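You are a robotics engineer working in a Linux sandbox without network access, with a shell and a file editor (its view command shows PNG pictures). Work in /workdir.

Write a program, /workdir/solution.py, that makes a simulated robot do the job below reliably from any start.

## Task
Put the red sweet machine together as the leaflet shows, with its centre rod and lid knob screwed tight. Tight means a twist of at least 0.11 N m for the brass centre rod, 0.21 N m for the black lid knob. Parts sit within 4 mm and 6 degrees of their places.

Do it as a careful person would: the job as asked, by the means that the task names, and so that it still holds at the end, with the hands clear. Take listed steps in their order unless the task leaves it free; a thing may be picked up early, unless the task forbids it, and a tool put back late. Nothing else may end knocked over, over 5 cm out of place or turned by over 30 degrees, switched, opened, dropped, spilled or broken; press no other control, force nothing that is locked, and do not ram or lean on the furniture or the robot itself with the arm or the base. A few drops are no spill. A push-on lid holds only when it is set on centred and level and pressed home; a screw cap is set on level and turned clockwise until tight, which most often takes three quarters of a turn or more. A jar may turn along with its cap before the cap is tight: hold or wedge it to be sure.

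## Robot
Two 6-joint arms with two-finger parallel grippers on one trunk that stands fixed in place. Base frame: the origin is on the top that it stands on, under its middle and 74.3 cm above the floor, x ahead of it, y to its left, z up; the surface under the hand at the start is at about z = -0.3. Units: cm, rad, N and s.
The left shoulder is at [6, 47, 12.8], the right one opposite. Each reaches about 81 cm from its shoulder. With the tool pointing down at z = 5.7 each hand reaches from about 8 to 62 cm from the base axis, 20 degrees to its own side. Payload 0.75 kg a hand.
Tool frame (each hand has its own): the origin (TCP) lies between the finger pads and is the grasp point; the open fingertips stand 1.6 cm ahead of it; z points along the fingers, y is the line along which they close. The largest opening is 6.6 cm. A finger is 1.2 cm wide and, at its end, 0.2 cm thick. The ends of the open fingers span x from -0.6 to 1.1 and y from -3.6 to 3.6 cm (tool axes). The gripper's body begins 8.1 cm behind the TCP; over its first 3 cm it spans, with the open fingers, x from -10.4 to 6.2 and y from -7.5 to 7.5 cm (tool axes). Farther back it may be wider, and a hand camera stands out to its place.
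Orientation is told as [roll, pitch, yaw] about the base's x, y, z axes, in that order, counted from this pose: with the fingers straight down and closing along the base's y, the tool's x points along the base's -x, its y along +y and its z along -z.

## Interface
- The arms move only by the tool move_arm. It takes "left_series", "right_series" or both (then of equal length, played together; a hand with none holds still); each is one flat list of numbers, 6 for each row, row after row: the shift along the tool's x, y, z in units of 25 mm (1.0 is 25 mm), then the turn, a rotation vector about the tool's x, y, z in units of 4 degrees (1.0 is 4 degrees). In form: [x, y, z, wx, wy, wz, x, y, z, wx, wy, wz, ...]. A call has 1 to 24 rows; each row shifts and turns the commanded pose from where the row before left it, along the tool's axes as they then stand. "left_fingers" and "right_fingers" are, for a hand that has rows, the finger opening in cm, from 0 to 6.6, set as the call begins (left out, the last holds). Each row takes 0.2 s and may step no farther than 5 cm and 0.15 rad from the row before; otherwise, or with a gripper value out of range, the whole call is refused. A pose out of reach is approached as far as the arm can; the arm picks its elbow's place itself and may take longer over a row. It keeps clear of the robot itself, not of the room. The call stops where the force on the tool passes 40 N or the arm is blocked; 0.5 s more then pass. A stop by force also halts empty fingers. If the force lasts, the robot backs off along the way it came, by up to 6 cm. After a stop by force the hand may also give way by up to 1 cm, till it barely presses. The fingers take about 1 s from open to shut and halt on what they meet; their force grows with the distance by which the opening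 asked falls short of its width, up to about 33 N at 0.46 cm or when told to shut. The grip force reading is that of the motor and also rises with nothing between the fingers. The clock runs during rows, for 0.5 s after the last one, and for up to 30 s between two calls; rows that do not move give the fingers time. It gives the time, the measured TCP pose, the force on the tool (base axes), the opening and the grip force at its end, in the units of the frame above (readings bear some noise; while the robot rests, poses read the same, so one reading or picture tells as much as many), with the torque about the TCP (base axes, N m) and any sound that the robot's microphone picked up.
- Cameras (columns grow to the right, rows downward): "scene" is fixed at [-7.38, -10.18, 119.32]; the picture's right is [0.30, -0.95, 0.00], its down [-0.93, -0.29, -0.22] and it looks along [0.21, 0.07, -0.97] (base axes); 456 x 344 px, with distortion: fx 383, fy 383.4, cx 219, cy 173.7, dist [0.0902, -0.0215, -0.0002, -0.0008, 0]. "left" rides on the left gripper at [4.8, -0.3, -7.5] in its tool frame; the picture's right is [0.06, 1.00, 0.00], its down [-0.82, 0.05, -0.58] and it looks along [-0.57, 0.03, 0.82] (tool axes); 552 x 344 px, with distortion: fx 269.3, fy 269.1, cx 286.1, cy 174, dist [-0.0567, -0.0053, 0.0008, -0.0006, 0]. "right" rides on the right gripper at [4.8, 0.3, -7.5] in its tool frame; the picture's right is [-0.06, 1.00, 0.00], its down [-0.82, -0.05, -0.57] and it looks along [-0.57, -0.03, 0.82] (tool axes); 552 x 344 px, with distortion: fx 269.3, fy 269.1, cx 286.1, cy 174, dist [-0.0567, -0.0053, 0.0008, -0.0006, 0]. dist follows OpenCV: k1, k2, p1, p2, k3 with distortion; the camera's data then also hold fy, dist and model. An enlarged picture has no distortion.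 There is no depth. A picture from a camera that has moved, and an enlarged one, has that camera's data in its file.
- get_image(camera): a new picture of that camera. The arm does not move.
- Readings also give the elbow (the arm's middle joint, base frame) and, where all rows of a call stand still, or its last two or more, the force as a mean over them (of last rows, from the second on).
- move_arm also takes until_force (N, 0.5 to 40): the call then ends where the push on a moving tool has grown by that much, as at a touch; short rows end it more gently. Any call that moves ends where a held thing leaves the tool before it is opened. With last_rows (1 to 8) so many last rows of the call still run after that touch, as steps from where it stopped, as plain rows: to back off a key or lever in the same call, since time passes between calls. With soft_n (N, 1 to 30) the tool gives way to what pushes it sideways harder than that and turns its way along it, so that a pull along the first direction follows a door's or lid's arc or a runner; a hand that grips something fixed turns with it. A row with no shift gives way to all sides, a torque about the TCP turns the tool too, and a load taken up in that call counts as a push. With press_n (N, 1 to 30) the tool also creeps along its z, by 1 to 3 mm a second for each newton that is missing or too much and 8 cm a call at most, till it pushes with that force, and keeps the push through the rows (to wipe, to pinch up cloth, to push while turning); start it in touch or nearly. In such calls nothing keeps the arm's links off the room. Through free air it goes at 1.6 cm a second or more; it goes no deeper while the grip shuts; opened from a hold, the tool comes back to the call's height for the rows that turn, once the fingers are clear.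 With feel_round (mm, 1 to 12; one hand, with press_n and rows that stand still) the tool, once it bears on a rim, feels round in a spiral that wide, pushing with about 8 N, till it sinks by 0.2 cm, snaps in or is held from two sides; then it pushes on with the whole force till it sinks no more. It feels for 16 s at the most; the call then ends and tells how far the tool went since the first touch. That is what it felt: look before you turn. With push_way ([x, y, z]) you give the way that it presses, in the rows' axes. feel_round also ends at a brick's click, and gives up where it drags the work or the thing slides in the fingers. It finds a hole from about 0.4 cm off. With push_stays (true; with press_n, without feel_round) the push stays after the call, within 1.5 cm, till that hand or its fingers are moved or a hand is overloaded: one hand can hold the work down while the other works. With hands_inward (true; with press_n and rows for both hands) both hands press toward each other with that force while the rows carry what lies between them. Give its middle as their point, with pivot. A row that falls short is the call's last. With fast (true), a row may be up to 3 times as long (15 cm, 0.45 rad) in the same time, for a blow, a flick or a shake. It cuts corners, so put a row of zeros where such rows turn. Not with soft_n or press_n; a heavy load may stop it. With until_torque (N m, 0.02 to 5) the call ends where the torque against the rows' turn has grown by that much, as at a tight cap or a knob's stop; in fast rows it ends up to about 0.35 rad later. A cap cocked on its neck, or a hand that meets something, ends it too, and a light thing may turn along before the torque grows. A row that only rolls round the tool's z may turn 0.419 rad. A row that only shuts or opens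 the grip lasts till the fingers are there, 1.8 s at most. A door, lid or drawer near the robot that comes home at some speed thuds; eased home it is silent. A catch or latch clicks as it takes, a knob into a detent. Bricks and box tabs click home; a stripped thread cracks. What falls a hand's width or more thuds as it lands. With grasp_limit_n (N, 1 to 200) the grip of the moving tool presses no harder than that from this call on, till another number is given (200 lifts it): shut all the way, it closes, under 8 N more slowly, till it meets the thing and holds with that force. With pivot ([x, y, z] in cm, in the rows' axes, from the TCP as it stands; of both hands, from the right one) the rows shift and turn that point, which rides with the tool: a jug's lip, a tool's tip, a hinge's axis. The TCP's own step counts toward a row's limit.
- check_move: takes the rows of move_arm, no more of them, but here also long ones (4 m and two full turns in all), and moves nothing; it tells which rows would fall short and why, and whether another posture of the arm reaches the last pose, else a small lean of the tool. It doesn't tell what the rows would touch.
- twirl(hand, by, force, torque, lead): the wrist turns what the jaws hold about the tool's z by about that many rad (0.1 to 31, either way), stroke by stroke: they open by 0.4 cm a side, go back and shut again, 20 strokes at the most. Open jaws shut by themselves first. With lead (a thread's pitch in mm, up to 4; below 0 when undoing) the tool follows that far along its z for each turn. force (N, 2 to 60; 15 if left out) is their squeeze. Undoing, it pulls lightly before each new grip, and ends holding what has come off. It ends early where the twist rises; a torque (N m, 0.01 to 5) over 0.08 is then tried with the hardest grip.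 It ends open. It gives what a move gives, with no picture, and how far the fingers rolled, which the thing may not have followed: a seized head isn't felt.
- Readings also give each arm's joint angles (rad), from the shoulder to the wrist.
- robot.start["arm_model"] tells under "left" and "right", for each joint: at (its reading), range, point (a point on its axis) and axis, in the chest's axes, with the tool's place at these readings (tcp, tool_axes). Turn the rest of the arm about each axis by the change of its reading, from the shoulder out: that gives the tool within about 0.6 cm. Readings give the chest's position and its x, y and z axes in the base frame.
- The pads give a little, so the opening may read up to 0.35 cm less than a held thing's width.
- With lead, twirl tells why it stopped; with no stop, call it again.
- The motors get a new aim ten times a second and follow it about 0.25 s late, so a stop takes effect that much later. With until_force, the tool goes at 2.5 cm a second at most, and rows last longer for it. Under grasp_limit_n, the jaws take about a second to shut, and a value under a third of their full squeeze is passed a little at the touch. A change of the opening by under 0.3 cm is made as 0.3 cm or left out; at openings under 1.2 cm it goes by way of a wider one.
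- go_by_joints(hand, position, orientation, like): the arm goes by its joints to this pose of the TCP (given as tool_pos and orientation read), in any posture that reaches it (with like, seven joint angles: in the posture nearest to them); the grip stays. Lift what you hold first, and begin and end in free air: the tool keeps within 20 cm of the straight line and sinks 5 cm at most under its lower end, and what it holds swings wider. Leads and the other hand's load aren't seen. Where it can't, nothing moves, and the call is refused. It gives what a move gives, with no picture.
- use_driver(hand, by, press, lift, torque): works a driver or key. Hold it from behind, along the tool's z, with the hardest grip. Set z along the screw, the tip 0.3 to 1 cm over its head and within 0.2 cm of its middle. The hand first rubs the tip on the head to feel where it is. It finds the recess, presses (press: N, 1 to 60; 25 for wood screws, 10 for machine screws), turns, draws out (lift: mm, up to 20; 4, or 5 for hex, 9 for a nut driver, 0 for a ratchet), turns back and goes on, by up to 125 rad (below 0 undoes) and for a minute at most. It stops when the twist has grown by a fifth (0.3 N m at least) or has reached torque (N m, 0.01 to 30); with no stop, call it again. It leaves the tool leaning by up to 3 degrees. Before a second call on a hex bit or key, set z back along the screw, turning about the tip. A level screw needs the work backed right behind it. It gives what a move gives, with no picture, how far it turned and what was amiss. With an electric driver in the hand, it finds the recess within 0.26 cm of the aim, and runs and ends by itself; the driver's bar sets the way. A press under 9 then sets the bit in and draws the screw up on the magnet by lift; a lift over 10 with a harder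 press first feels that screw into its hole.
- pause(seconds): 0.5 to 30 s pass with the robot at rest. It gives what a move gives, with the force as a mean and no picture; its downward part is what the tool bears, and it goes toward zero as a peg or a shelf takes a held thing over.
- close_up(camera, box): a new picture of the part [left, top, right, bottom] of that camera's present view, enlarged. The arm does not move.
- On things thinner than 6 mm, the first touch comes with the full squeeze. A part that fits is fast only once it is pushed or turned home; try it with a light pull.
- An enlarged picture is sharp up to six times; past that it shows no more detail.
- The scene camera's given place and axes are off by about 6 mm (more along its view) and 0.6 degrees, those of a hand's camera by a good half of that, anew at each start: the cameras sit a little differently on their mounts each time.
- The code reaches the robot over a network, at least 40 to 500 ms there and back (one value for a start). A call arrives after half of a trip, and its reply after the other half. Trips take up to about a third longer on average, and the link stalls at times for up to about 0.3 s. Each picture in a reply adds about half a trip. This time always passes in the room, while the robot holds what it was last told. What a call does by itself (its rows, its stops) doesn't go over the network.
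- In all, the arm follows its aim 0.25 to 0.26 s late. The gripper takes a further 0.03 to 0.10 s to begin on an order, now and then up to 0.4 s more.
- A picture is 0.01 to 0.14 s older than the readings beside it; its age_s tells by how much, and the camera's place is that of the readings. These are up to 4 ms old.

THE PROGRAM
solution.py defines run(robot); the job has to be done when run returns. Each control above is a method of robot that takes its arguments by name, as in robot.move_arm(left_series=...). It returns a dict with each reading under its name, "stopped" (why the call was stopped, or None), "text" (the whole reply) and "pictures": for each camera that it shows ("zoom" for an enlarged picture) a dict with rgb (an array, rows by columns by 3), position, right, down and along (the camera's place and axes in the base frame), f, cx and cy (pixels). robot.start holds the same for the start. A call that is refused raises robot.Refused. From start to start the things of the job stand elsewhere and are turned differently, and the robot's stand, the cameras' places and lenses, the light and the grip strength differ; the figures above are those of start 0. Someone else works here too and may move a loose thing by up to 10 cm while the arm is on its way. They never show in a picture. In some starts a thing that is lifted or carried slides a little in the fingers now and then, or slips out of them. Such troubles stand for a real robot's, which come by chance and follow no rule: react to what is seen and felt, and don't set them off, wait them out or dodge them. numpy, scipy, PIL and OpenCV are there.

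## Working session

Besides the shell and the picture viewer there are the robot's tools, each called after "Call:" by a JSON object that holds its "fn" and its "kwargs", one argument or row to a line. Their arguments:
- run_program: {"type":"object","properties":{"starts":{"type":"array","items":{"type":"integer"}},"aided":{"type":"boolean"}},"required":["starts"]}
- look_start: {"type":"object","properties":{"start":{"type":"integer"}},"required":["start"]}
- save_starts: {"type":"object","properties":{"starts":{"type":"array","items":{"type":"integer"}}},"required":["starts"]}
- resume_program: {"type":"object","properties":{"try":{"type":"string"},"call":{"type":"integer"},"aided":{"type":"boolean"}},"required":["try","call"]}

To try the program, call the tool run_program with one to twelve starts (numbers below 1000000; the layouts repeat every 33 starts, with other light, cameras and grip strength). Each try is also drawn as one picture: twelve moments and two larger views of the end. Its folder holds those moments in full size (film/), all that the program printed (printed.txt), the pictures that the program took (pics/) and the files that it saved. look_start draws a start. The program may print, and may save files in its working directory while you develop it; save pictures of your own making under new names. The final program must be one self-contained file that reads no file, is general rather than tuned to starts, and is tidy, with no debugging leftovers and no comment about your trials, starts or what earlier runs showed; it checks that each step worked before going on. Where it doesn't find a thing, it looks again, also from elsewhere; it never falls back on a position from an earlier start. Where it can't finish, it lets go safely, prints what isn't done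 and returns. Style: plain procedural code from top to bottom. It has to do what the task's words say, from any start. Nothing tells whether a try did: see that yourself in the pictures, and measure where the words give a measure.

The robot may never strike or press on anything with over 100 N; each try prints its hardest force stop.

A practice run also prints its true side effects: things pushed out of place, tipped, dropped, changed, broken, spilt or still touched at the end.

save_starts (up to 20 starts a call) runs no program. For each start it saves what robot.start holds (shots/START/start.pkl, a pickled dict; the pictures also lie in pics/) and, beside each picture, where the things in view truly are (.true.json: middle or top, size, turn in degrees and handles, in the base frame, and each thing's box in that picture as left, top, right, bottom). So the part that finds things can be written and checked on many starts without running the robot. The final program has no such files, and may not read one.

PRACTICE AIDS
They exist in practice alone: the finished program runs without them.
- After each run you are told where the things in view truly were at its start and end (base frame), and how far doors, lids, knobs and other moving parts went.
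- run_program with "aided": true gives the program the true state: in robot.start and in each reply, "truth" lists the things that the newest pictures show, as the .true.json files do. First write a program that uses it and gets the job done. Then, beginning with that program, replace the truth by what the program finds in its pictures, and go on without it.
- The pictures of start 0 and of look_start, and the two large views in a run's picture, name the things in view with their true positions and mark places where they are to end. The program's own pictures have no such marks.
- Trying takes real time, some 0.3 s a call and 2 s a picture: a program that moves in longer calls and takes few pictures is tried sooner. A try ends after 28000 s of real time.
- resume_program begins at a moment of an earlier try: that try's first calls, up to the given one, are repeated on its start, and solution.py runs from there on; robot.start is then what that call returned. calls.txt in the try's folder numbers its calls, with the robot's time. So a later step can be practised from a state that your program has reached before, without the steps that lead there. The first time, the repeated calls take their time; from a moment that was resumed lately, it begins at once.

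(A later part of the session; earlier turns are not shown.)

Call:
{"fn": "run_program", "kwargs": {
  "starts": [97,98,99,104,107,111,115,120,123,124,126,129],
  "aided": true
}}

```text
start 97: the program ran to its end; ended at 2368 s after 1262 calls; force stops 0; side effects: none; picture: runs/038_start97/film.png
truly, at the start (base frame, cm): red sweet machine body middle [21.9, 7.8, 6.2], turned -76.0 degrees; grooved corner post middle [30.9, -13.4, 6.4], turned -92.0 degrees; grooved corner post middle [37.6, -13.7, 6.4], turned -92.0 degrees; grooved corner post middle [30.7, -20.4, 6.4], turned -92.0 degrees; grooved corner post middle [37.4, -20.7, 6.4], turned -92.0 degrees; yellow-edged window pane middle [20.1, 30.8, 5.4], turned -63.0 degrees; yellow-edged window pane middle [24.6, 33.0, 5.4], turned -63.0 degrees; yellow-edged window pane middle [29.4, 35.5, 5.4], turned -63.0 degrees; yellow-edged window pane middle [33.9, 37.7, 5.4], turned -63.0 degrees; coin plate middle [13.1, -13.2, 0.8], turned -81.0 degrees; white dispensing wheel middle [0.0, 23.4, 0.6], turned 33.0 degrees; blue stirrer middle [40.1, 9.1, 0.1], turned -53.0 degrees; square red lid middle [46.6, -33.9, 0.8], turned 29.0 degrees; brass centre rod middle [23.3, -5.6, 5.4], turned -70.0 degrees; black lid knob middle [37.4, -3.0, 0.3], turned 126.0 degrees; holed post rack middle [30.3, -16.9, 0.4], turned -92.0 degrees
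truly, at the end (base frame, cm): red sweet machine body middle [21.9, 7.8, 6.2], turned -76.0 degrees; grooved corner post middle [27.3, 14.5, 14.5], turned -166.0 degrees; grooved corner post middle [19.8, 1.9, 14.5], turned -165.0 degrees; grooved corner post middle [17.3, 11.9, 14.5], turned -76.0 degrees; yellow-edged window pane middle [22.3, 13.2, 15.3], turned -166.0 degrees; yellow-edged window pane middle [24.9, 3.2, 15.3], turned -166.0 degrees; yellow-edged window pane middle [28.6, 9.5, 15.3], turned 105.0 degrees; yellow-edged window pane middle [18.5, 6.9, 15.3], turned 104.0 degrees; coin plate middle [15.4, 6.1, 7.1], turned -76.0 degrees; white dispensing wheel middle [23.5, 8.2, 9.3], turned -76.0 degrees; blue stirrer middle [23.6, 8.1, 11.2], turned -63.0 degrees; square red lid middle [23.6, 8.1, 21.5], turned 14.0 degrees; black lid knob middle [23.6, 8.2, 23.8], turned 121.0 degrees; slotted pane rack middle [27.0, 34.3, 0.7], turned -64.0 degrees
[496] The rod held a twist of 0.22 N m.
[1254] The knob held a twist of 0.34 N m.
[1261] The sweet machine is assembled.

start 98: the program ran to its end; ended at 2322 s after 1243 calls; force stops 0; side effects: none; picture: runs/038_start98/film.png
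truly, at the start (base frame, cm): red sweet machine body middle [23.6, 10.2, 6.4], turned -89.0 degrees; grooved corner post middle [24.0, -7.2, 6.5], turned -104.0 degrees; grooved corner post middle [30.5, -8.8, 6.5], turned -104.0 degrees; grooved corner post middle [22.3, -14.0, 6.5], turned -104.0 degrees; grooved corner post middle [28.8, -15.6, 6.5], turned -104.0 degrees; yellow-edged window pane middle [19.9, 43.5, 5.6], turned -103.0 degrees; yellow-edged window pane middle [24.7, 42.4, 5.6], turned -103.0 degrees; yellow-edged window pane middle [30.0, 41.1, 5.6], turned -103.0 degrees; yellow-edged window pane middle [34.9, 40.0, 5.6], turned -103.0 degrees; coin plate middle [40.5, -7.3, 1.0], turned -82.0 degrees; white dispensing wheel middle [27.6, 24.6, 0.7], turned -73.0 degrees; blue stirrer middle [38.2, 27.2, 0.2], turned 176.0 degrees; square red lid middle [23.8, -29.4, 0.9], turned -100.0 degrees; brass centre rod middle [37.7, -4.5, 5.5], turned -91.0 degrees; black lid knob middle [41.6, 5.1, 0.4], turned -112.0 degrees; slotted pane rack middle [27.4, 41.8, 0.8], turned -103.0 degrees
truly, at the end (base frame, cm): red sweet machine body middle [23.6, 10.2, 6.4], turned -89.0 degrees; grooved corner post middle [30.5, 5.1, 14.6], turned -89.0 degrees; grooved corner post middle [20.0, 15.3, 14.6], turned -90.0 degrees; grooved corner post middle [20.1, 4.9, 14.6], turned -89.0 degrees; yellow-edged window pane middle [20.0, 10.1, 15.5], turned -89.0 degrees; yellow-edged window pane middle [25.3, 5.0, 15.5], turned -179.0 degrees; yellow-edged window pane middle [30.4, 10.3, 15.5], turned 91.0 degrees; coin plate middle [16.9, 10.1, 7.2], turned -89.0 degrees; white dispensing wheel middle [25.3, 10.1, 9.4], turned 150.0 degrees; blue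 stirrer middle [25.3, 10.2, 11.3], turned 1.0 degrees; square red lid middle [25.2, 10.1, 21.6], turned 91.0 degrees; black lid knob middle [25.3, 10.2, 23.9], turned -135.0 degrees; slotted pane rack middle [27.2, 41.8, 0.8], turned -103.0 degrees
[507] The rod held a twist of 0.19 N m.
[1234] The knob held a twist of 0.33 N m.
[1241] The sweet machine is assembled.

start 99: the program ran to its end; ended at 2727 s after 1381 calls; force stops 0; side effects: none; picture: runs/038_start99/film.png
truly, at the start (base frame, cm): red sweet machine body middle [25.3, -2.2, 5.9], turned -178.0 degrees; grooved corner post middle [32.2, -17.2, 6.0], turned -94.0 degrees; grooved corner post middle [38.9, -17.6, 6.0], turned -94.0 degrees; grooved corner post middle [31.7, -24.2, 6.0], turned -94.0 degrees; grooved corner post middle [38.4, -24.6, 6.0], turned -94.0 degrees; yellow-edged window pane middle [26.4, 32.6, 5.1], turned -103.0 degrees; yellow-edged window pane middle [31.3, 31.5, 5.1], turned -103.0 degrees; yellow-edged window pane middle [36.6, 30.3, 5.1], turned -103.0 degrees; yellow-edged window pane middle [41.4, 29.2, 5.1], turned -103.0 degrees; coin plate middle [9.8, -14.0, 0.5], turned 86.0 degrees; white dispensing wheel middle [11.1, 9.2, 0.2], turned -14.0 degrees; blue stirrer middle [38.8, 15.2, -0.3], turned -58.0 degrees; square red lid middle [37.4, -45.2, 0.4], turned 159.0 degrees; brass centre rod middle [38.7, 0.4, 5.0], turned -116.0 degrees; black lid knob middle [34.0, -32.9, -0.1], turned -126.0 degrees; holed post rack middle [31.5, -20.7, 0.0], turned -94.0 degrees
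truly, at the end (base frame, cm): red sweet machine body middle [25.3, -2.3, 5.9], turned -178.0 degrees; grooved corner post middle [19.9, 1.0, 14.1], turned 2.0 degrees; grooved corner post middle [20.3, -9.4, 14.1], turned 2.0 degrees; grooved corner post middle [30.7, -9.0, 14.1], turned 2.0 degrees; yellow-edged window pane middle [25.6, -9.2, 15.0], turned 2.0 degrees; yellow-edged window pane middle [25.2, 1.3, 15.0], turned -178.0 degrees; yellow-edged window pane middle [30.5, -3.7, 15.0], turned 92.0 degrees; yellow-edged window pane middle [20.1, -4.1, 15.0], turned 92.0 degrees; white dispensing wheel middle [25.3, -3.9, 8.9], turned 63.0 degrees; blue stirrer middle [25.4, -4.0, 10.8], turned -87.0 degrees; square red lid middle [25.3, -4.1, 21.1], turned 92.0 degrees; brass centre rod middle [25.3, -4.0, 17.6], turned 173.0 degrees; black lid knob middle [25.3, -4.0, 23.4], turned -77.0 degrees; slotted pane rack middle [33.9, 30.9, 0.3], turned -103.0 degrees
[245] Trying again: the wheel has slid in the fingers
[325] Trying again: the stirrer has slid in the fingers
[540] The rod held a twist of 0.21 N m.
[634] Trying again: the post 2 has slid in the fingers
[1115] Trying again: the lid has slipped out of the fingers
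[1373] The knob held a twist of 0.29 N m.
[1380] The sweet machine is assembled.

start 104: the program ran to its end; ended at 2171 s after 1081 calls; force stops 0; side effects: none; picture: runs/038_start104/film.png
truly, at the start (base frame, cm): red sweet machine body middle [16.7, 0.4, 6.6], turned -171.0 degrees; grooved corner post middle [18.9, -14.6, 6.8], turned -87.0 degrees; grooved corner post middle [25.6, -14.3, 6.8], turned -87.0 degrees; grooved corner post middle [19.2, -21.6, 6.8], turned -87.0 degrees; grooved corner post middle [25.9, -21.3, 6.8], turned -87.0 degrees; yellow-edged window pane middle [9.6, 27.4, 5.8], turned -74.0 degrees; yellow-edged window pane middle [14.4, 28.8, 5.8], turned -74.0 degrees; yellow-edged window pane middle [19.6, 30.3, 5.8], turned -74.0 degrees; yellow-edged window pane middle [24.4, 31.7, 5.8], turned -74.0 degrees; coin plate middle [35.4, -18.7, 1.2], turned -83.0 degrees; white dispensing wheel middle [41.2, -1.6, 1.0], turned -114.0 degrees; blue stirrer middle [34.6, 17.4, 0.5], turned -78.0 degrees; square red lid middle [42.0, -35.6, 1.2], turned 12.0 degrees; brass centre rod middle [41.6, -11.6, 5.8], turned -58.0 degrees; black lid knob middle [30.1, -39.0, 0.7], turned -1.0 degrees; sweet machine leaflet middle [61.7, 5.8, 13.0], turned -79.0 degrees
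truly, at the end (base frame, cm): red sweet machine body middle [16.7, 0.4, 6.6], turned -171.0 degrees; grooved corner post middle [21.3, 4.7, 14.9], turned -81.0 degrees; grooved corner post middle [11.0, 3.1, 14.9], turned 9.0 degrees; grooved corner post middle [23.0, -5.6, 14.9], turned 9.0 degrees; grooved corner post middle [12.7, -7.2, 14.9], turned 9.0 degrees; yellow-edged window pane middle [9.6, 27.3, 5.8], turned -74.0 degrees; yellow-edged window pane middle [22.2, -0.3, 15.7], turned 99.0 degrees; yellow-edged window pane middle [16.2, 3.9, 15.7], turned -170.0 degrees; coin plate middle [15.7, 7.1, 7.5], turned -171.0 degrees; white dispensing wheel middle [17.0, -1.3, 9.7], turned 68.0 degrees; blue stirrer middle [17.0, -1.2, 11.6], turned -81.0 degrees; square red lid middle [42.0, -35.6, 1.2], turned 12.0 degrees; brass centre rod middle [17.0, -1.2, 18.3], turned 88.0 degrees; black lid knob middle [30.1, -39.0, 0.7], turned -1.0 degrees; slotted pane rack middle [17.0, 29.5, 1.1], turned -74.0 degrees
[505] The rod held a twist of 0.21 N m.
[1055] Stopped because a part gets no nearer to its place. Not done: pane, lid, knob.

start 107: the program ran to its end; ended at 2414 s after 1294 calls; force stops 0; side effects: none; picture: runs/038_start107/film.png
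truly, at the start (base frame, cm): red sweet machine body middle [34.3, 7.4, 6.7], turned -93.0 degrees; grooved corner post middle [31.8, -12.5, 6.9], turned -95.0 degrees; grooved corner post middle [38.5, -13.2, 6.9], turned -95.0 degrees; grooved corner post middle [31.1, -19.5, 6.9], turned -95.0 degrees; grooved corner post middle [37.8, -20.1, 6.9], turned -95.0 degrees; yellow-edged window pane middle [36.5, 32.5, 5.9], turned -75.0 degrees; yellow-edged window pane middle [41.3, 33.8, 5.9], turned -75.0 degrees; yellow-edged window pane middle [46.6, 35.2, 5.9], turned -75.0 degrees; yellow-edged window pane middle [51.4, 36.4, 5.9], turned -75.0 degrees; coin plate middle [48.7, -9.0, 1.3], turned -62.0 degrees; white dispensing wheel middle [13.3, -2.4, 1.1], turned -87.0 degrees; blue stirrer middle [39.1, 20.6, 0.6], turned -94.0 degrees; square red lid middle [24.6, -37.1, 1.3], turned 161.0 degrees; brass centre rod middle [29.1, -4.9, 5.9], turned -92.0 degrees; black lid knob middle [47.5, -22.1, 0.8], turned 173.0 degrees; holed post rack middle [31.0, -16.0, 0.9], turned -95.0 degrees
truly, at the end (base frame, cm): red sweet machine body middle [34.3, 7.4, 6.7], turned -93.0 degrees; grooved corner post middle [41.5, 12.2, 15.0], turned -93.0 degrees; grooved corner post middle [31.1, 12.7, 15.0], turned -93.0 degrees; grooved corner post middle [41.0, 1.9, 15.0], turned -92.0 degrees; grooved corner post middle [30.6, 2.3, 15.0], turned -93.0 degrees; yellow-edged window pane middle [35.8, 2.1, 15.8], turned -2.0 degrees; yellow-edged window pane middle [36.2, 12.5, 15.8], turned 177.0 degrees; yellow-edged window pane middle [41.2, 7.1, 15.8], turned 87.0 degrees; yellow-edged window pane middle [30.9, 7.6, 15.8], turned 87.0 degrees; coin plate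 middle [27.6, 7.6, 7.6], turned -93.0 degrees; white dispensing wheel middle [36.0, 7.3, 9.8], turned 150.0 degrees; blue stirrer middle [36.0, 7.3, 11.7], turned 87.0 degrees; square red lid middle [35.9, 7.2, 22.0], turned 87.0 degrees; brass centre rod middle [36.0, 7.3, 18.4], turned -74.0 degrees; black lid knob middle [36.0, 7.3, 24.3], turned -121.0 degrees; slotted pane rack middle [43.9, 34.5, 1.2], turned -75.0 degrees
[536] The rod held a twist of 0.22 N m.
[1286] The knob held a twist of 0.32 N m.
[1293] The sweet machine is assembled.

start 111: the program ran to its end; ended at 2392 s after 1321 calls; force stops 0; side effects: none; picture: runs/038_start111/film.png
truly, at the start (base frame, cm): red sweet machine body middle [25.7, 13.4, 6.0], turned -97.0 degrees; grooved corner post middle [34.9, -11.4, 6.2], turned -98.0 degrees; grooved corner post middle [41.6, -12.3, 6.2], turned -98.0 degrees; grooved corner post middle [33.9, -18.3, 6.2], turned -98.0 degrees; grooved corner post middle [40.5, -19.3, 6.2], turned -98.0 degrees; yellow-edged window pane middle [26.0, 33.1, 5.2], turned -104.0 degrees; yellow-edged window pane middle [30.9, 31.8, 5.2], turned -104.0 degrees; yellow-edged window pane middle [36.1, 30.5, 5.2], turned -104.0 degrees; yellow-edged window pane middle [41.0, 29.2, 5.2], turned -104.0 degrees; coin plate middle [6.5, 10.4, 0.6], turned 149.0 degrees; white dispensing wheel middle [43.2, 13.9, 0.4], turned -8.0 degrees; blue stirrer middle [3.1, 26.4, -0.1], turned 110.0 degrees; square red lid middle [7.0, -27.7, 0.6], turned 174.0 degrees; brass centre rod middle [31.1, -3.2, 5.2], turned -60.0 degrees; black lid knob middle [35.3, -30.1, 0.1], turned -110.0 degrees; holed post rack middle [33.9, -14.7, 0.2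], turned -98.0 degrees
truly, at the end (base frame, cm): red sweet machine body middle [25.7, 13.4, 6.0], turned -97.0 degrees; grooved corner post middle [33.2, 17.7, 14.3], turned -97.0 degrees; grooved corner post middle [21.6, 8.7, 14.3], turned -96.0 degrees; grooved corner post middle [31.9, 7.4, 14.3], turned -98.0 degrees; grooved corner post middle [22.8, 19.0, 14.3], turned -7.0 degrees; yellow-edged window pane middle [22.2, 13.9, 15.1], turned -97.0 degrees; yellow-edged window pane middle [32.5, 12.6, 15.1], turned 83.0 degrees; yellow-edged window pane middle [26.7, 8.0, 15.1], turned 173.0 degrees; yellow-edged window pane middle [28.0, 18.3, 15.1], turned 173.0 degrees; coin plate middle [19.0, 14.1, 6.9], turned -97.0 degrees; white dispensing wheel middle [27.4, 13.1, 9.1], turned 143.0 degrees; square red lid middle [27.3, 13.1, 21.3], turned -7.0 degrees; brass centre rod middle [27.4, 13.2, 17.7], turned 142.0 degrees; black lid knob middle [27.4, 13.2, 23.6], turned -71.0 degrees; slotted pane rack middle [33.2, 31.2, 0.5], turned -104.0 degrees
[520] The rod held a twist of 0.23 N m.
[1312] The knob held a twist of 0.31 N m.
[1319] The sweet machine is assembled.

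start 115: the program ran to its end; ended at 2441 s after 1269 calls; force stops 0; side effects: none; picture: runs/038_start115/film.png
truly, at the start (base frame, cm): red sweet machine body middle [31.1, 9.4, 6.4], turned -79.0 degrees; grooved corner post middle [26.7, -9.4, 6.5], turned -67.0 degrees; grooved corner post middle [32.9, -6.8, 6.5], turned -67.0 degrees; grooved corner post middle [29.4, -15.8, 6.5], turned -67.0 degrees; grooved corner post middle [35.6, -13.2, 6.5], turned -67.0 degrees; yellow-edged window pane middle [8.5, 25.7, 5.6], turned -66.0 degrees; yellow-edged window pane middle [13.1, 27.7, 5.6], turned -66.0 degrees; yellow-edged window pane middle [18.0, 29.9, 5.6], turned -66.0 degrees; yellow-edged window pane middle [22.6, 32.0, 5.6], turned -66.0 degrees; coin plate middle [54.4, -14.8, 1.0], turned -140.0 degrees; white dispensing wheel middle [35.5, 29.1, 0.8], turned -97.0 degrees; blue stirrer middle [12.3, 9.0, 0.3], turned -11.0 degrees; square red lid middle [32.4, -32.0, 1.0], turned -140.0 degrees; brass centre rod middle [44.6, -4.5, 5.5], turned -69.0 degrees; black lid knob middle [47.9, 4.5, 0.5], turned 25.0 degrees; holed post rack middle [27.6, -12.8, 0.6], turned -67.0 degrees
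truly, at the end (base frame, cm): red sweet machine body middle [31.1, 9.4, 6.4], turned -79.0 degrees; grooved corner post middle [38.8, 5.6, 14.6], turned -79.0 degrees; grooved corner post middle [36.9, 15.8, 14.6], turned -169.0 degrees; grooved corner post middle [26.6, 13.8, 14.6], turned -79.0 degrees; grooved corner post middle [28.6, 3.6, 14.6], turned -79.0 degrees; yellow-edged window pane middle [33.6, 4.6, 15.5], turned -169.0 degrees; yellow-edged window pane middle [27.6, 8.7, 15.5], turned -79.0 degrees; yellow-edged window pane middle [37.8, 10.7, 15.5], turned 101.0 degrees; coin plate middle [24.5, 8.2, 7.3], turned -79.0 degrees; white dispensing wheel middle [32.7, 9.7, 9.5], turned 163.0 degrees; blue stirrer middle [32.8, 9.7, 11.4], turned 11.0 degrees; square red lid middle [32.8, 9.6, 21.6], turned -169.0 degrees; black lid knob middle [32.8, 9.7, 23.9], turned -16.0 degrees; slotted pane rack middle [15.5, 28.8, 0.9], turned -66.0 degrees
[381] Trying again: the rod has slid in the fingers
[521] The rod held a twist of 0.27 N m.
[1261] The knob held a twist of 0.29 N m.
[1268] The sweet machine is assembled.

start 120: the program ran to its end; ended at 2922 s after 1355 calls; force stops 0; side effects: none; picture: runs/038_start120/film.png
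truly, at the start (base frame, cm): red sweet machine body middle [23.5, 5.2, 6.7], turned -108.0 degrees; grooved corner post middle [36.6, -19.6, 6.8], turned -107.0 degrees; grooved corner post middle [43.0, -21.6, 6.8], turned -107.0 degrees; grooved corner post middle [34.5, -26.3, 6.8], turned -107.0 degrees; grooved corner post middle [40.9, -28.3, 6.8], turned -107.0 degrees; yellow-edged window pane middle [23.0, 34.9, 5.9], turned -115.0 degrees; yellow-edged window pane middle [27.5, 32.8, 5.9], turned -115.0 degrees; yellow-edged window pane middle [32.4, 30.5, 5.9], turned -115.0 degrees; yellow-edged window pane middle [37.0, 28.4, 5.9], turned -115.0 degrees; coin plate middle [20.0, -18.0, 1.3], turned 101.0 degrees; white dispensing wheel middle [50.5, 24.8, 1.0], turned -28.0 degrees; blue stirrer middle [45.4, 8.5, 0.5], turned 157.0 degrees; square red lid middle [36.1, -42.4, 1.2], turned -176.0 degrees; brass centre rod middle [48.9, -5.1, 5.8], turned -94.0 degrees; black lid knob middle [37.4, -10.3, 0.7], turned -79.0 degrees; holed post rack middle [35.1, -22.8, 0.8], turned -107.0 degrees
truly, at the end (base frame, cm): red sweet machine body middle [23.5, 5.2, 6.7], turned -108.0 degrees; grooved corner post middle [21.8, 11.3, 14.9], turned -108.0 degrees; grooved corner post middle [18.5, 1.4, 14.9], turned 162.0 degrees; grooved corner post middle [31.7, 7.9, 14.9], turned -109.0 degrees; yellow-edged window pane middle [20.2, 6.3, 15.8], turned 72.0 degrees; yellow-edged window pane middle [26.7, 9.6, 15.8], turned 161.0 degrees; yellow-edged window pane middle [30.0, 3.0, 15.8], turned 72.0 degrees; yellow-edged window pane middle [23.4, -0.3, 15.8], turned 161.0 degrees; coin plate middle [17.2, 7.4, 7.5], turned -108.0 degrees; white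 dispensing wheel middle [25.2, 4.6, 9.7], turned 132.0 degrees; blue stirrer middle [25.1, 4.7, 11.6], turned -19.0 degrees; square red lid middle [25.2, 4.6, 21.9], turned 72.0 degrees; brass centre rod middle [25.2, 4.7, 18.3], turned -47.0 degrees; black lid knob middle [25.2, 4.7, 24.2], turned 153.0 degrees; slotted pane rack middle [30.0, 31.7, 1.1], turned -115.0 degrees
[217] Trying again: something is in the way of the right hand
[574] The rod held a twist of 0.17 N m.
[1346] The knob held a twist of 0.32 N m.
[1353] The sweet machine is assembled.

start 123: the program ran to its end; ended at 2628 s after 1355 calls; force stops 0; side effects: none; picture: runs/038_start123/film.png
truly, at the start (base frame, cm): red sweet machine body middle [20.7, -2.9, 6.7], turned 84.0 degrees; grooved corner post middle [32.0, -15.5, 6.9], turned -88.0 degrees; grooved corner post middle [38.7, -15.3, 6.9], turned -88.0 degrees; grooved corner post middle [32.2, -22.5, 6.9], turned -88.0 degrees; grooved corner post middle [38.9, -22.3, 6.9], turned -88.0 degrees; yellow-edged window pane middle [14.9, 29.2, 5.9], turned -92.0 degrees; yellow-edged window pane middle [19.9, 29.1, 5.9], turned -92.0 degrees; yellow-edged window pane middle [25.3, 28.9, 5.9], turned -92.0 degrees; yellow-edged window pane middle [30.3, 28.7, 5.9], turned -92.0 degrees; coin plate middle [22.1, -35.2, 1.3], turned -130.0 degrees; white dispensing wheel middle [32.9, 14.2, 1.1], turned -101.0 degrees; blue stirrer middle [43.9, -1.4, 0.6], turned 17.0 degrees; square red lid middle [42.2, -36.2, 1.3], turned -43.0 degrees; brass centre rod middle [45.9, -8.6, 5.9], turned -109.0 degrees; black lid knob middle [41.9, 21.6, 0.8], turned 92.0 degrees; holed post rack middle [31.6,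 -19.0, 0.9], turned -88.0 degrees
truly, at the end (base frame, cm): red sweet machine body middle [20.7, -2.9, 6.7], turned 84.0 degrees; grooved corner post middle [23.7, -8.3, 15.0], turned -96.0 degrees; grooved corner post middle [13.4, -7.3, 15.0], turned -96.0 degrees; grooved corner post middle [14.4, 3.0, 15.0], turned -96.0 degrees; yellow-edged window pane middle [18.6, -7.8, 15.8], turned -6.0 degrees; yellow-edged window pane middle [24.2, -3.2, 15.8], turned 84.0 degrees; yellow-edged window pane middle [13.9, -2.1, 15.8], turned 84.0 degrees; white dispensing wheel middle [19.0, -2.6, 9.8], turned -35.0 degrees; blue stirrer middle [19.1, -2.7, 11.7], turned -5.0 degrees; square red lid middle [19.0, -2.8, 22.0], turned -6.0 degrees; brass centre rod middle [19.0, -2.7, 18.4], turned -132.0 degrees; black lid knob middle [19.0, -2.7, 24.3], turned 30.0 degrees; slotted pane rack middle [22.6, 29.0, 1.2], turned -92.0 degrees
[505] The rod held a twist of 0.20 N m.
[630] Trying again: the post 2 doesn't go into its seat
[1346] The knob held a twist of 0.33 N m.
[1353] The sweet machine is assembled.

start 124: the program ran to its end; ended at 2548 s after 1239 calls; force stops 0; side effects: none; picture: runs/038_start124/film.png
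truly, at the start (base frame, cm): red sweet machine body middle [24.8, 1.3, 6.4], turned 5.0 degrees; grooved corner post middle [31.1, -12.8, 6.5], turned -88.0 degrees; grooved corner post middle [37.8, -12.5, 6.5], turned -88.0 degrees; grooved corner post middle [31.4, -19.8, 6.5], turned -88.0 degrees; grooved corner post middle [38.1, -19.5, 6.5], turned -88.0 degrees; yellow-edged window pane middle [20.7, 32.5, 5.6], turned -71.0 degrees; yellow-edged window pane middle [25.4, 34.1, 5.6], turned -71.0 degrees; yellow-edged window pane middle [30.5, 35.8, 5.6], turned -71.0 degrees; yellow-edged window pane middle [35.2, 37.4, 5.6], turned -71.0 degrees; coin plate middle [51.8, -25.7, 1.0], turned 6.0 degrees; white dispensing wheel middle [29.8, 17.7, 0.7], turned -103.0 degrees; blue stirrer middle [42.6, 11.4, 0.2], turned 163.0 degrees; square red lid middle [26.3, -40.9, 0.9], turned -71.0 degrees; brass centre rod middle [40.5, 0.0, 5.5], turned -93.0 degrees; black lid knob middle [9.5, 16.1, 0.4], turned 106.0 degrees; holed post rack middle [30.8, -16.3, 0.5], turned -88.0 degrees
truly, at the end (base frame, cm): red sweet machine body middle [24.8, 1.3, 6.4], turned 5.0 degrees; grooved corner post middle [19.0, 7.7, 14.6], turned -85.0 degrees; grooved corner post middle [19.9, -2.7, 14.6], turned -175.0 degrees; grooved corner post middle [29.4, 8.6, 14.6], turned -85.0 degrees; grooved corner post middle [30.3, -1.8, 14.6], turned -175.0 degrees; yellow-edged window pane middle [24.2, 8.1, 15.5], turned -176.0 degrees; yellow-edged window pane middle [25.1, -2.3, 15.5], turned 5.0 degrees; yellow-edged window pane middle [19.4, 2.6, 15.5], turned 95.0 degrees; white dispensing wheel middle [24.6, 2.9, 9.4], turned -116.0 degrees; blue stirrer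 middle [24.6, 3.0, 11.3], turned 95.0 degrees; square red lid middle [24.6, 2.9, 21.6], turned -85.0 degrees; brass centre rod middle [24.6, 3.0, 18.0], turned -119.0 degrees; black lid knob middle [24.6, 3.0, 23.9], turned 158.0 degrees; slotted pane rack middle [28.0, 35.0, 0.8], turned -71.0 degrees
[489] The rod held a twist of 0.19 N m.
[1230] The knob held a twist of 0.30 N m.
[1237] The sweet machine is assembled.

start 126: the program ran to its end; ended at 3010 s after 1385 calls; force stops 0; side effects: none; picture: runs/038_start126/film.png
truly, at the start (base frame, cm): red sweet machine body middle [32.0, 0.4, 6.7], turned -90.0 degrees; grooved corner post middle [24.7, -17.8, 6.8], turned -77.0 degrees; grooved corner post middle [31.2, -16.3, 6.8], turned -77.0 degrees; grooved corner post middle [26.3, -24.7, 6.8], turned -77.0 degrees; grooved corner post middle [32.8, -23.1, 6.8], turned -77.0 degrees; yellow-edged window pane middle [27.8, 31.2, 5.9], turned -91.0 degrees; yellow-edged window pane middle [32.8, 31.1, 5.9], turned -91.0 degrees; yellow-edged window pane middle [38.2, 31.0, 5.9], turned -91.0 degrees; yellow-edged window pane middle [43.2, 30.9, 5.9], turned -91.0 degrees; coin plate middle [48.8, -39.9, 1.3], turned 79.0 degrees; white dispensing wheel middle [34.3, 17.9, 1.0], turned -98.0 degrees; blue stirrer middle [10.6, 9.4, 0.5], turned -103.0 degrees; square red lid middle [25.6, -46.1, 1.2], turned 38.0 degrees; brass centre rod middle [48.3, -5.3, 5.8], turned -113.0 degrees; black lid knob middle [40.8, -26.1, 0.7], turned 85.0 degrees; holed post rack middle [25.0, -21.4, 0.8], turned -77.0 degrees
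truly, at the end (base frame, cm): red sweet machine body middle [32.0, 0.4, 6.7], turned -90.0 degrees; grooved corner post middle [39.0, 5.6, 14.9], turned -90.0 degrees; grooved corner post middle [28.6, 5.7, 14.9], turned -90.0 degrees; grooved corner post middle [38.9, -4.8, 14.9], turned 179.0 degrees; grooved corner post middle [28.5, -4.8, 14.9], turned 90.0 degrees; yellow-edged window pane middle [28.5, 0.5, 15.8], turned 90.0 degrees; yellow-edged window pane middle [33.7, -4.8, 15.8], turned 0.0 degrees; yellow-edged window pane middle [33.8, 5.6, 15.8], turned 179.0 degrees; yellow-edged window pane middle [39.0, 0.4, 15.8], turned 89.0 degrees; coin plate middle [25.3, 0.5, 7.5], turned -90.0 degrees; white dispensing wheel middle [33.8, 0.3, 9.7], turned 149.0 degrees; blue stirrer middle [33.8, 0.3, 11.6], turned 0.0 degrees; square red lid middle [33.7, 0.3, 21.9], turned -91.0 degrees; brass centre rod middle [33.7, 0.4, 18.4], turned -80.0 degrees; black lid knob middle [33.7, 0.4, 24.2], turned 60.0 degrees; slotted pane rack middle [35.5, 31.1, 1.1], turned -91.0 degrees
[539] The rod held a twist of 0.23 N m.
[810] Trying again: a straight move of the left hand is out of reach
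[903] The left arm goes on by relative steps: it found no way there; nothing moved
[1137] Trying again: the lid has slid in the fingers
[1377] The knob held a twist of 0.30 N m.
[1384] The sweet machine is assembled.

start 129: the program ran to its end; ended at 2270 s after 1240 calls; force stops 0; side effects: none; picture: runs/038_start129/film.png
truly, at the start (base frame, cm): red sweet machine body middle [30.6, 3.9, 5.9], turned -90.0 degrees; grooved corner post middle [35.5, -14.4, 6.0], turned -93.0 degrees; grooved corner post middle [42.2, -14.8, 6.0], turned -93.0 degrees; grooved corner post middle [35.1, -21.4, 6.0], turned -93.0 degrees; grooved corner post middle [41.8, -21.8, 6.0], turned -93.0 degrees; yellow-edged window pane middle [17.2, 33.9, 5.1], turned -97.0 degrees; yellow-edged window pane middle [22.1, 33.3, 5.1], turned -97.0 degrees; yellow-edged window pane middle [27.5, 32.6, 5.1], turned -97.0 degrees; yellow-edged window pane middle [32.5, 32.0, 5.1], turned -97.0 degrees; coin plate middle [16.8, -16.3, 0.5], turned -1.0 degrees; white dispensing wheel middle [46.1, 13.1, 0.3], turned -81.0 degrees; blue stirrer middle [26.9, 19.1, -0.2], turned -105.0 degrees; square red lid middle [27.8, -37.8, 0.5], turned 107.0 degrees; brass centre rod middle [35.2, -7.7, 5.0], turned -90.0 degrees; black lid knob middle [17.4, 13.1, 0.0], turned 14.0 degrees; holed post rack middle [34.8, -17.9, 0.1], turned -93.0 degrees
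truly, at the end (base frame, cm): red sweet machine body middle [30.6, 3.9, 5.9], turned -90.0 degrees; grooved corner post middle [27.0, -1.2, 14.1], turned 89.0 degrees; grooved corner post middle [37.5, 9.1, 14.1], turned 0.0 degrees; grooved corner post middle [37.5, -1.3, 14.1], turned -90.0 degrees; yellow-edged window pane middle [37.4, 3.9, 15.0], turned 90.0 degrees; yellow-edged window pane middle [27.1, 4.0, 15.0], turned 90.0 degrees; yellow-edged window pane middle [32.2, -1.3, 15.0], turned -180.0 degrees; yellow-edged window pane middle [32.3, 9.2, 15.0], turned 179.0 degrees; coin plate middle [23.9, 4.0, 6.8], turned -90.0 degrees; white dispensing wheel middle [32.2, 3.9, 9.0], turned 150.0 degrees; blue stirrer middle [32.3, 3.9, 10.9], turned 90.0 degrees; square red lid middle [32.3, 3.8, 21.1], turned 90.0 degrees; brass centre rod middle [32.3, 3.9, 17.6], turned -137.0 degrees; black lid knob middle [32.3, 3.9, 23.4], turned -80.0 degrees; slotted pane rack middle [24.9, 32.9, 0.4], turned -97.0 degrees
[491] The rod held a twist of 0.19 N m.
[1231] The knob held a twist of 0.28 N m.
[1238] The sweet machine is assembled.
```

```bash
cd /workdir/dev; cat lg.py; python3 lg.py 038 104 880 1081 200 | tail -90
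```

```text
"""lg.py run start from to [width]"""
import sys,re
w=int(sys.argv[5]) if len(sys.argv)>5 else 200
for l in open('../runs/%s_start%s/log.txt'%tuple(sys.argv[1:3])):
    n=int(l[1:l.index(']')]); l=l.rstrip()
    if int(sys.argv[3])<=n<=int(sys.argv[4]): print(l if len(l)<=w else l[:w//3]+' .. '+l[-2*w//3:])
[890] inspect pane 2 bo:0.88/102 bo:0.64/68 bo:0.71/75 bo:0.72/76 pa:0.71/165 (0.00 -0.05 -0.13|-0.1 2.2 -0.4) TRUE [-5.32 -0.15 15.95] yaw -90 tilt 0  err [ 0.2   0.1  -0.01]
[890]   off goal (-0.05 -0.02 -0.01|0.5 0.0 -0.5)
[890] CHECKPOINT pane t=0 real=2119
[890] PICK pane 3 left tilt -25 [-2.   0.   8.6]
[892] look pane 3 pa:0.80/86 pa:0.80/86 pa:0.58/62 pa:0.79/86 pa:0.79/86 pa:0.61/63 pa:0.62/65 (-0.18 0.02 -0.01|-0.1 0.4 0.7) TRUE [  2.79 -29.48   6.05] yaw 97 tilt 2  err [-0.07  0.19 -0.01]
[895] look pane 3 pa:0.76/118 pa:0.62/30 pa:0.38/19 pa:0.67/30 pa:0.89/39 pa:0.78/39 pa:0.64/32 (0.21 0.09 -0.01|-0.1 0.0 -0.1) TRUE [  2.79 -29.48   6.05] yaw 97 tilt 2  err [ 0.04 -0.01 -0.03]
[898]   settled (-0.01 0.01 0.03|-0.1 0.0 0.0) from 0.03
[899]   width 0.19
[902] PICK pane 3 right tilt -35 [2.  0.  8.6]
[904] look pane 3 pa:0.66/128 pa:0.68/131 pa:0.72/139 pa:0.71/137  ..  pa:0.54/103 pa:0.69/134 pa:0.66/128 (0.00 0.13 0.03|-0.2 -0.9 -0.6) TRUE [-7.35 17.08 25.45] yaw -99 tilt 35  err [ 0.08  0.14 -0.08]
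[908] look pane 3 pa:0.63/197 pa:0.63/197 pa:0.63/197 pa:0.72/83 p .. :0.74/85 pa:0.74/85 pa:0.71/82 pa:0.70/83 (0.01 -0.08 0.09|0.4 0.3 0.6) TRUE [-7.35 17.08 25.45] yaw -99 tilt 35  err [0.15 0.08 0.  ]
[911]   settled (0.00 0.03 0.04|0.1 -0.1 0.3) from 0.04
[912]   width 0.19
[918] PICK pane 3 left tilt -25 [-2.   0.   8.6]
[920] look pane 3 pa:0.69/134 pa:0.64/124 pa:0.64/125 pa:0.70/137  ..  pa:0.67/131 pa:0.66/128 pa:0.68/132 (-0.07 0.02 -0.25|-0.3 0.3 0.1) TRUE [-7.25 17.07 24.85] yaw -99 tilt 34  err [ 0.18  0.24 -0.25]
[924] look pane 3 pa:0.75/222 pa:0.75/222 pa:0.75/222 pa:0.77/77 p .. /75 pa:0.41/41 pa:0.58/58 pa:0.78/78 (-0.01 -0.00 0.00|-0.2 0.1 0.0) TRUE [-7.25 17.07 24.85] yaw -99 tilt 34  err [ 0.18  0.23 -0.26]
[927]   settled (-0.04 -0.05 0.07|-0.1 0.2 -0.0) from 0.07
[928]   width 0.19
[932] PICK pane 3 right tilt -35 [2.  0.  8.6]
[934] look pane 3 pa:0.71/137 pa:0.68/132 pa:0.69/133 pa:0.70/136  .. pa:0.55/106 pa:0.70/135 pa:0.70/135 (-0.05 -0.01 0.06|0.0 -0.3 -0.1) TRUE [-7.24 17.16 24.75] yaw -98 tilt 34  err [ 0.16  0.08 -0.19]
[937] look pane 3 pa:0.70/216 pa:0.70/216 pa:0.70/216 pa:0.76/87 p .. 8/90 pa:0.54/64 pa:0.50/58 pa:0.81/94 (0.11 0.02 -0.12|0.2 -0.0 0.3) TRUE [-7.24 17.16 24.75] yaw -98 tilt 34  err [ 0.16  0.24 -0.23]
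[940]   settled (-0.08 -0.01 0.00|0.1 -0.1 -0.1) from 0.08
[941]   width 0.19
[945] PICK pane 3 left tilt -25 [-2.   0.   8.6]
[948] look pane 3 pa:0.62/122 pa:0.70/135 pa:0.69/133 pa:0.69/133  ..  pa:0.68/131 pa:0.62/119 pa:0.64/124 (-0.15 -0.05 0.13|-0.2 0.4 0.3) TRUE [-7.24 17.16 24.75] yaw -98 tilt 34  err [ 0.19  0.03 -0.22]
[953] look pane 3 pa:0.62/181 pa:0.62/181 pa:0.62/181 pa:0.58/57 p .. 78 pa:0.68/68 pa:0.38/38 pa:0.69/76 (-0.15 0.06 0.05|-0.3 -0.0 -0.6) TRUE [-7.24 17.16 24.75] yaw -98 tilt 34  err [ 0.11 -0.11 -0.26]
[956]   settled (-0.05 -0.00 -0.04|-0.1 0.1 -0.3) from 0.06
[957]   width 0.19
[963] PICK pane 3 right tilt -35 [2.  0.  8.6]
[965] look pane 3 pa:0.58/115 pa:0.72/142 pa:0.70/137 pa:0.74/146  .. pa:0.56/110 pa:0.72/141 pa:0.59/116 (0.32 0.09 -0.02|-0.2 -0.6 -0.4) TRUE [-7.22 17.26 25.05] yaw -98 tilt 34  err [ 0.1   0.12 -0.06]
[968] look pane 3 pa:0.71/223 pa:0.71/223 pa:0.71/223 pa:0.79/93 p .. :0.81/95 pa:0.81/95 pa:0.76/90 pa:0.75/90 (0.02 -0.06 0.06|0.4 0.4 0.4) TRUE [-7.22 17.26 25.05] yaw -98 tilt 34  err [0.15 0.09 0.01]
[971]   settled (-0.04 0.01 -0.09|-0.1 0.0 -0.0) from 0.09
[972]   width 0.19
[976] PICK pane 3 left tilt -25 [-2.   0.   8.6]
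[979] look pane 3 pa:0.67/126 pa:0.67/126 pa:0.67/126 pa:0.68/127  ..  pa:0.70/130 pa:0.68/128 pa:0.65/122 (-0.00 0.11 -0.19|-0.4 0.1 0.0) TRUE [-7.22 17.26 25.05] yaw -99 tilt 34  err [ 0.1   0.22 -0.16]
[983] look pane 3 pa:0.69/198 pa:0.69/198 pa:0.69/198 pa:0.73/74 p .. /72 pa:0.69/71 pa:0.75/77 pa:0.74/75 (-0.02 -0.06 0.07|0.1 0.1 -0.0) TRUE [-7.22 17.26 25.05] yaw -99 tilt 34  err [ 0.16  0.16 -0.11]
[987]   settled (-0.03 0.01 -0.05|-0.1 -0.1 -0.2) from 0.06
[988]   width 0.19
[993] PICK pane 3 right tilt -35 [2.  0.  8.6]
[995] look pane 3 pa:0.76/149 pa:0.73/142 pa:0.74/144 pa:0.74/144  .. 7 pa:0.48/93 pa:0.69/135 pa:0.76/148 (-0.03 0.01 0.06|0.1 -0.4 -0.2) TRUE [-7.24 17.16 25.05] yaw -99 tilt 35  err [ 0.14  0.05 -0.11]
[999] look pane 3 pa:0.67/209 pa:0.67/209 pa:0.67/209 pa:0.59/69 p .. 56/65 pa:0.50/57 pa:0.43/50 pa:0.50/60 (0.07 -0.03 0.02|0.2 0.4 0.2) TRUE [-7.24 17.16 25.05] yaw -99 tilt 35  err [ 0.18  0.09 -0.06]
[1002]   settled (-0.01 0.01 -0.09|-0.3 0.1 0.0) from 0.09
[1003]   width 0.19
[1007] PICK pane 3 left tilt -25 [-2.   0.   8.6]
[1009] look pane 3 pa:0.66/117 pa:0.67/119 pa:0.70/125 pa:0.68/120 .. pa:0.71/126 pa:0.71/127 pa:0.67/119 (-0.11 0.01 -0.11|-0.2 0.1 -0.1) TRUE [-7.24 17.16 25.05] yaw -99 tilt 35  err [ 0.16  0.08 -0.21]
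[1013] look pane 3 pa:0.64/178 pa:0.64/178 pa:0.64/178 pa:0.66/66  .. /61 pa:0.54/56 pa:0.57/57 pa:0.66/66 (0.10 0.04 -0.13|-0.2 0.1 -0.3) TRUE [-7.24 17.16 25.05] yaw -99 tilt 35  err [ 0.15  0.24 -0.26]
[1016]   settled (-0.01 -0.08 0.10|-0.2 0.0 -0.2) from 0.08
[1017]   width 0.19
[1023] PICK pane 3 right tilt -35 [2.  0.  8.6]
[1025] look pane 3 pa:0.66/116 pa:0.76/131 pa:0.77/133 pa:0.76/131 .. 130 pa:0.58/98 pa:0.76/130 pa:0.50/88 (0.00 0.01 0.24|0.0 -0.7 -0.2) TRUE [-7.2  16.75 25.35] yaw -99 tilt 34  err [ 0.12  0.01 -0.13]
[1028] look pane 3 pa:0.71/212 pa:0.71/212 pa:0.71/212 pa:0.71/91  .. 3/91 pa:0.33/38 pa:0.53/61 pa:0.72/92 (0.10 0.02 -0.09|0.2 -0.0 0.2) TRUE [-7.2  16.75 25.35] yaw -99 tilt 34  err [ 0.12  0.15 -0.13]
[1032]   settled (0.01 0.01 0.03|-0.2 -0.1 -0.1) from 0.17
[1033]   width 0.19
[1039] PICK pane 3 left tilt -25 [-2.   0.   8.6]
[1042] look pane 3 pa:0.67/114 pa:0.67/114 pa:0.67/114 pa:0.67/114 ..  pa:0.63/108 pa:0.71/122 pa:0.68/115 (-0.01 0.09 -0.07|-0.6 0.7 0.0) TRUE [-7.27 16.97 24.95] yaw -99 tilt 34  err [ 0.13  0.24 -0.17]
[1046] look pane 3 pa:0.67/180 pa:0.67/180 pa:0.67/180 pa:0.64/63  .. 6/65 pa:0.64/64 pa:0.64/64 pa:0.68/66 (-0.04 -0.03 0.07|0.1 0.0 0.1) TRUE [-7.27 16.97 24.95] yaw -99 tilt 34  err [ 0.15  0.18 -0.14]
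[1050]   settled (-0.01 -0.08 -0.00|0.2 0.2 -0.1) from 0.12
[1051]   width 0.19
[1055] PRINT Stopped because a part gets no nearer to its place. Not done: pane, lid, knob.
[1075]   low (1 -18 2.72|3)(1 -14 2.50|3)(2 -11 2.33|4)(0 -11 2.13 .. |4)(-5 -9 1.52|4)(-4 -8 1.33|4)(-6 -8 1.12|4)(-3 -8 0.91|3)(0 -5 0.32|4)(-6 -5 0.12|5)(-9 -4 0.03|9)(-13 -4 -0.00|16)(-15 -4 -0.01|24)
```

```bash
cd /workdir/dev; sed -n 90,200p dbg.py
```

```text
        say(label,name,fits(),six(inv(T@M)@pose_of(name)@M),versus(name))
        if DBG['fit'][0]==name: show(name,T,DBG['fit'][3],label)
@wrap
def _look_again(old,robot,hand,name,earlier): return measured('look',name,lambda:old(robot,hand,name,earlier))
@wrap
def _measure_hold(old,robot,hand): return measured('hold',ARM[hand]['held'],lambda:old(robot,hand))
@wrap
def _inspect(old,robot,hand,name,goal):
    try: return measured('inspect',name,lambda:old(robot,hand,name,goal))
    finally: say('  off goal',six(inv(pose_of('body')@goal)@DBG['fit'][2]['pose'])); dump('insp',name,DBG['fit'][3])
@wrap
def _pick(old,robot,hand,name,grasp): say('PICK',name,hand,'tilt',grasp['tilt'],apply(grasp['pose'],(0,0,1))); return old(robot,hand,name,grasp)
@wrap
def _grips(old,hand,grasp): say('  width',ARM[hand]['width']); return old(hand,grasp)
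@wrap
def _settle(old,robot,hand,T,*a):
    m=np.abs(apply(T,(0,0,1))-apply(tool(hand),(0,0,1))).max()
    try: old(robot,hand,T,*a)
    finally:
        if not DBG.get('screwing') or m>0.5: say('  settled',six(inv(T)@tool(hand)),'from %.2f'%m)
@wrap
def _anchor(old,robot,hand):
    T=tool(hand); old(robot,hand); d=apart(T,tool(hand))[0]
    if d>0.25: say('  ANCHOR moved',d,ARM[hand]['q'])
@wrap
def _nudge(old,robot,hand,step,**k):
    r=old(robot,hand,step,**k)
    if 'aim' in DBG: o=apply(inv(DBG['aim']),pose_of(ARM[hand]['held'])[:3,3]); DBG['low'].append('(%d %d %.2f|%.0f)'%(o[0]*100,o[1]*100,o[2],r[hand+'_wrist_force'][2]))
    return r
@wrap
def _lower(old,robot,hand,aim,*a,**k):
    DBG.update(aim=aim,low=[])
    try: return old(robot,hand,aim,*a,**k)
    finally: del DBG['aim']; say('  low',''.join(DBG['low']))
@wrap
def _move_body(old,T):
    if DBG.get('ready'): say('BODY MOVED',six(inv(pose_of('body'))@T))
    old(T)
@wrap
def _follow(old,robot,hand,path,press=0,**o):
    q=ARM[hand]['q']; r=old(robot,hand,path,press,**o)
    if press:
        e=apply(inv(tool(hand,path[-1])),apply(tool(hand),(0,0,1)))-(0,0,1); DBG.setdefault('st',[]).append('%d(%d %d %d)'%(100*r[hand+'_wrist_torque'][2],*(100*e)))
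    elif DBG.get('st'): say('  stroke %.1f'%THING[DBG['screwing']]['turned'],' '.join(DBG.pop('st')))
    return r
MOT=open('motion.txt','w')
@wrap
def _play(old,robot,hand,commands,**o):
    a=ARM[hand]; q0=a['q']; r=old(robot,hand,commands,**o)
    builtins.print(DBG['calls'],HANDS.index(hand),int('aim' in DBG),int(bool(a['held'])),*np.round(np.r_[a['command'],a['q'],q0,a['way'],r[hand+'_wrist_force'],r[hand+'_wrist_torque']],4),file=MOT,flush=True); return r
@wrap
def _plan_strokes(old,name): p=old(name); DBG['screwing']=name; say('SCREW',name,p[0],p[1]['tilt'],len(p[2])); return p
@wrap
def _persist(old,robot,*a): DBG.update(ready=len(a)>1,screwing=None); old(robot,*a); checkpoint(a[1] if len(a)>1 else 'bearings')
@wrap
def _run(old,robot):
    try: old(Spy(robot))
    except Exception: builtins.print('\n'.join(l for l in traceback.format_exc().splitlines() if '^^' not in l and 'lambda' not in l)[-500:])
```

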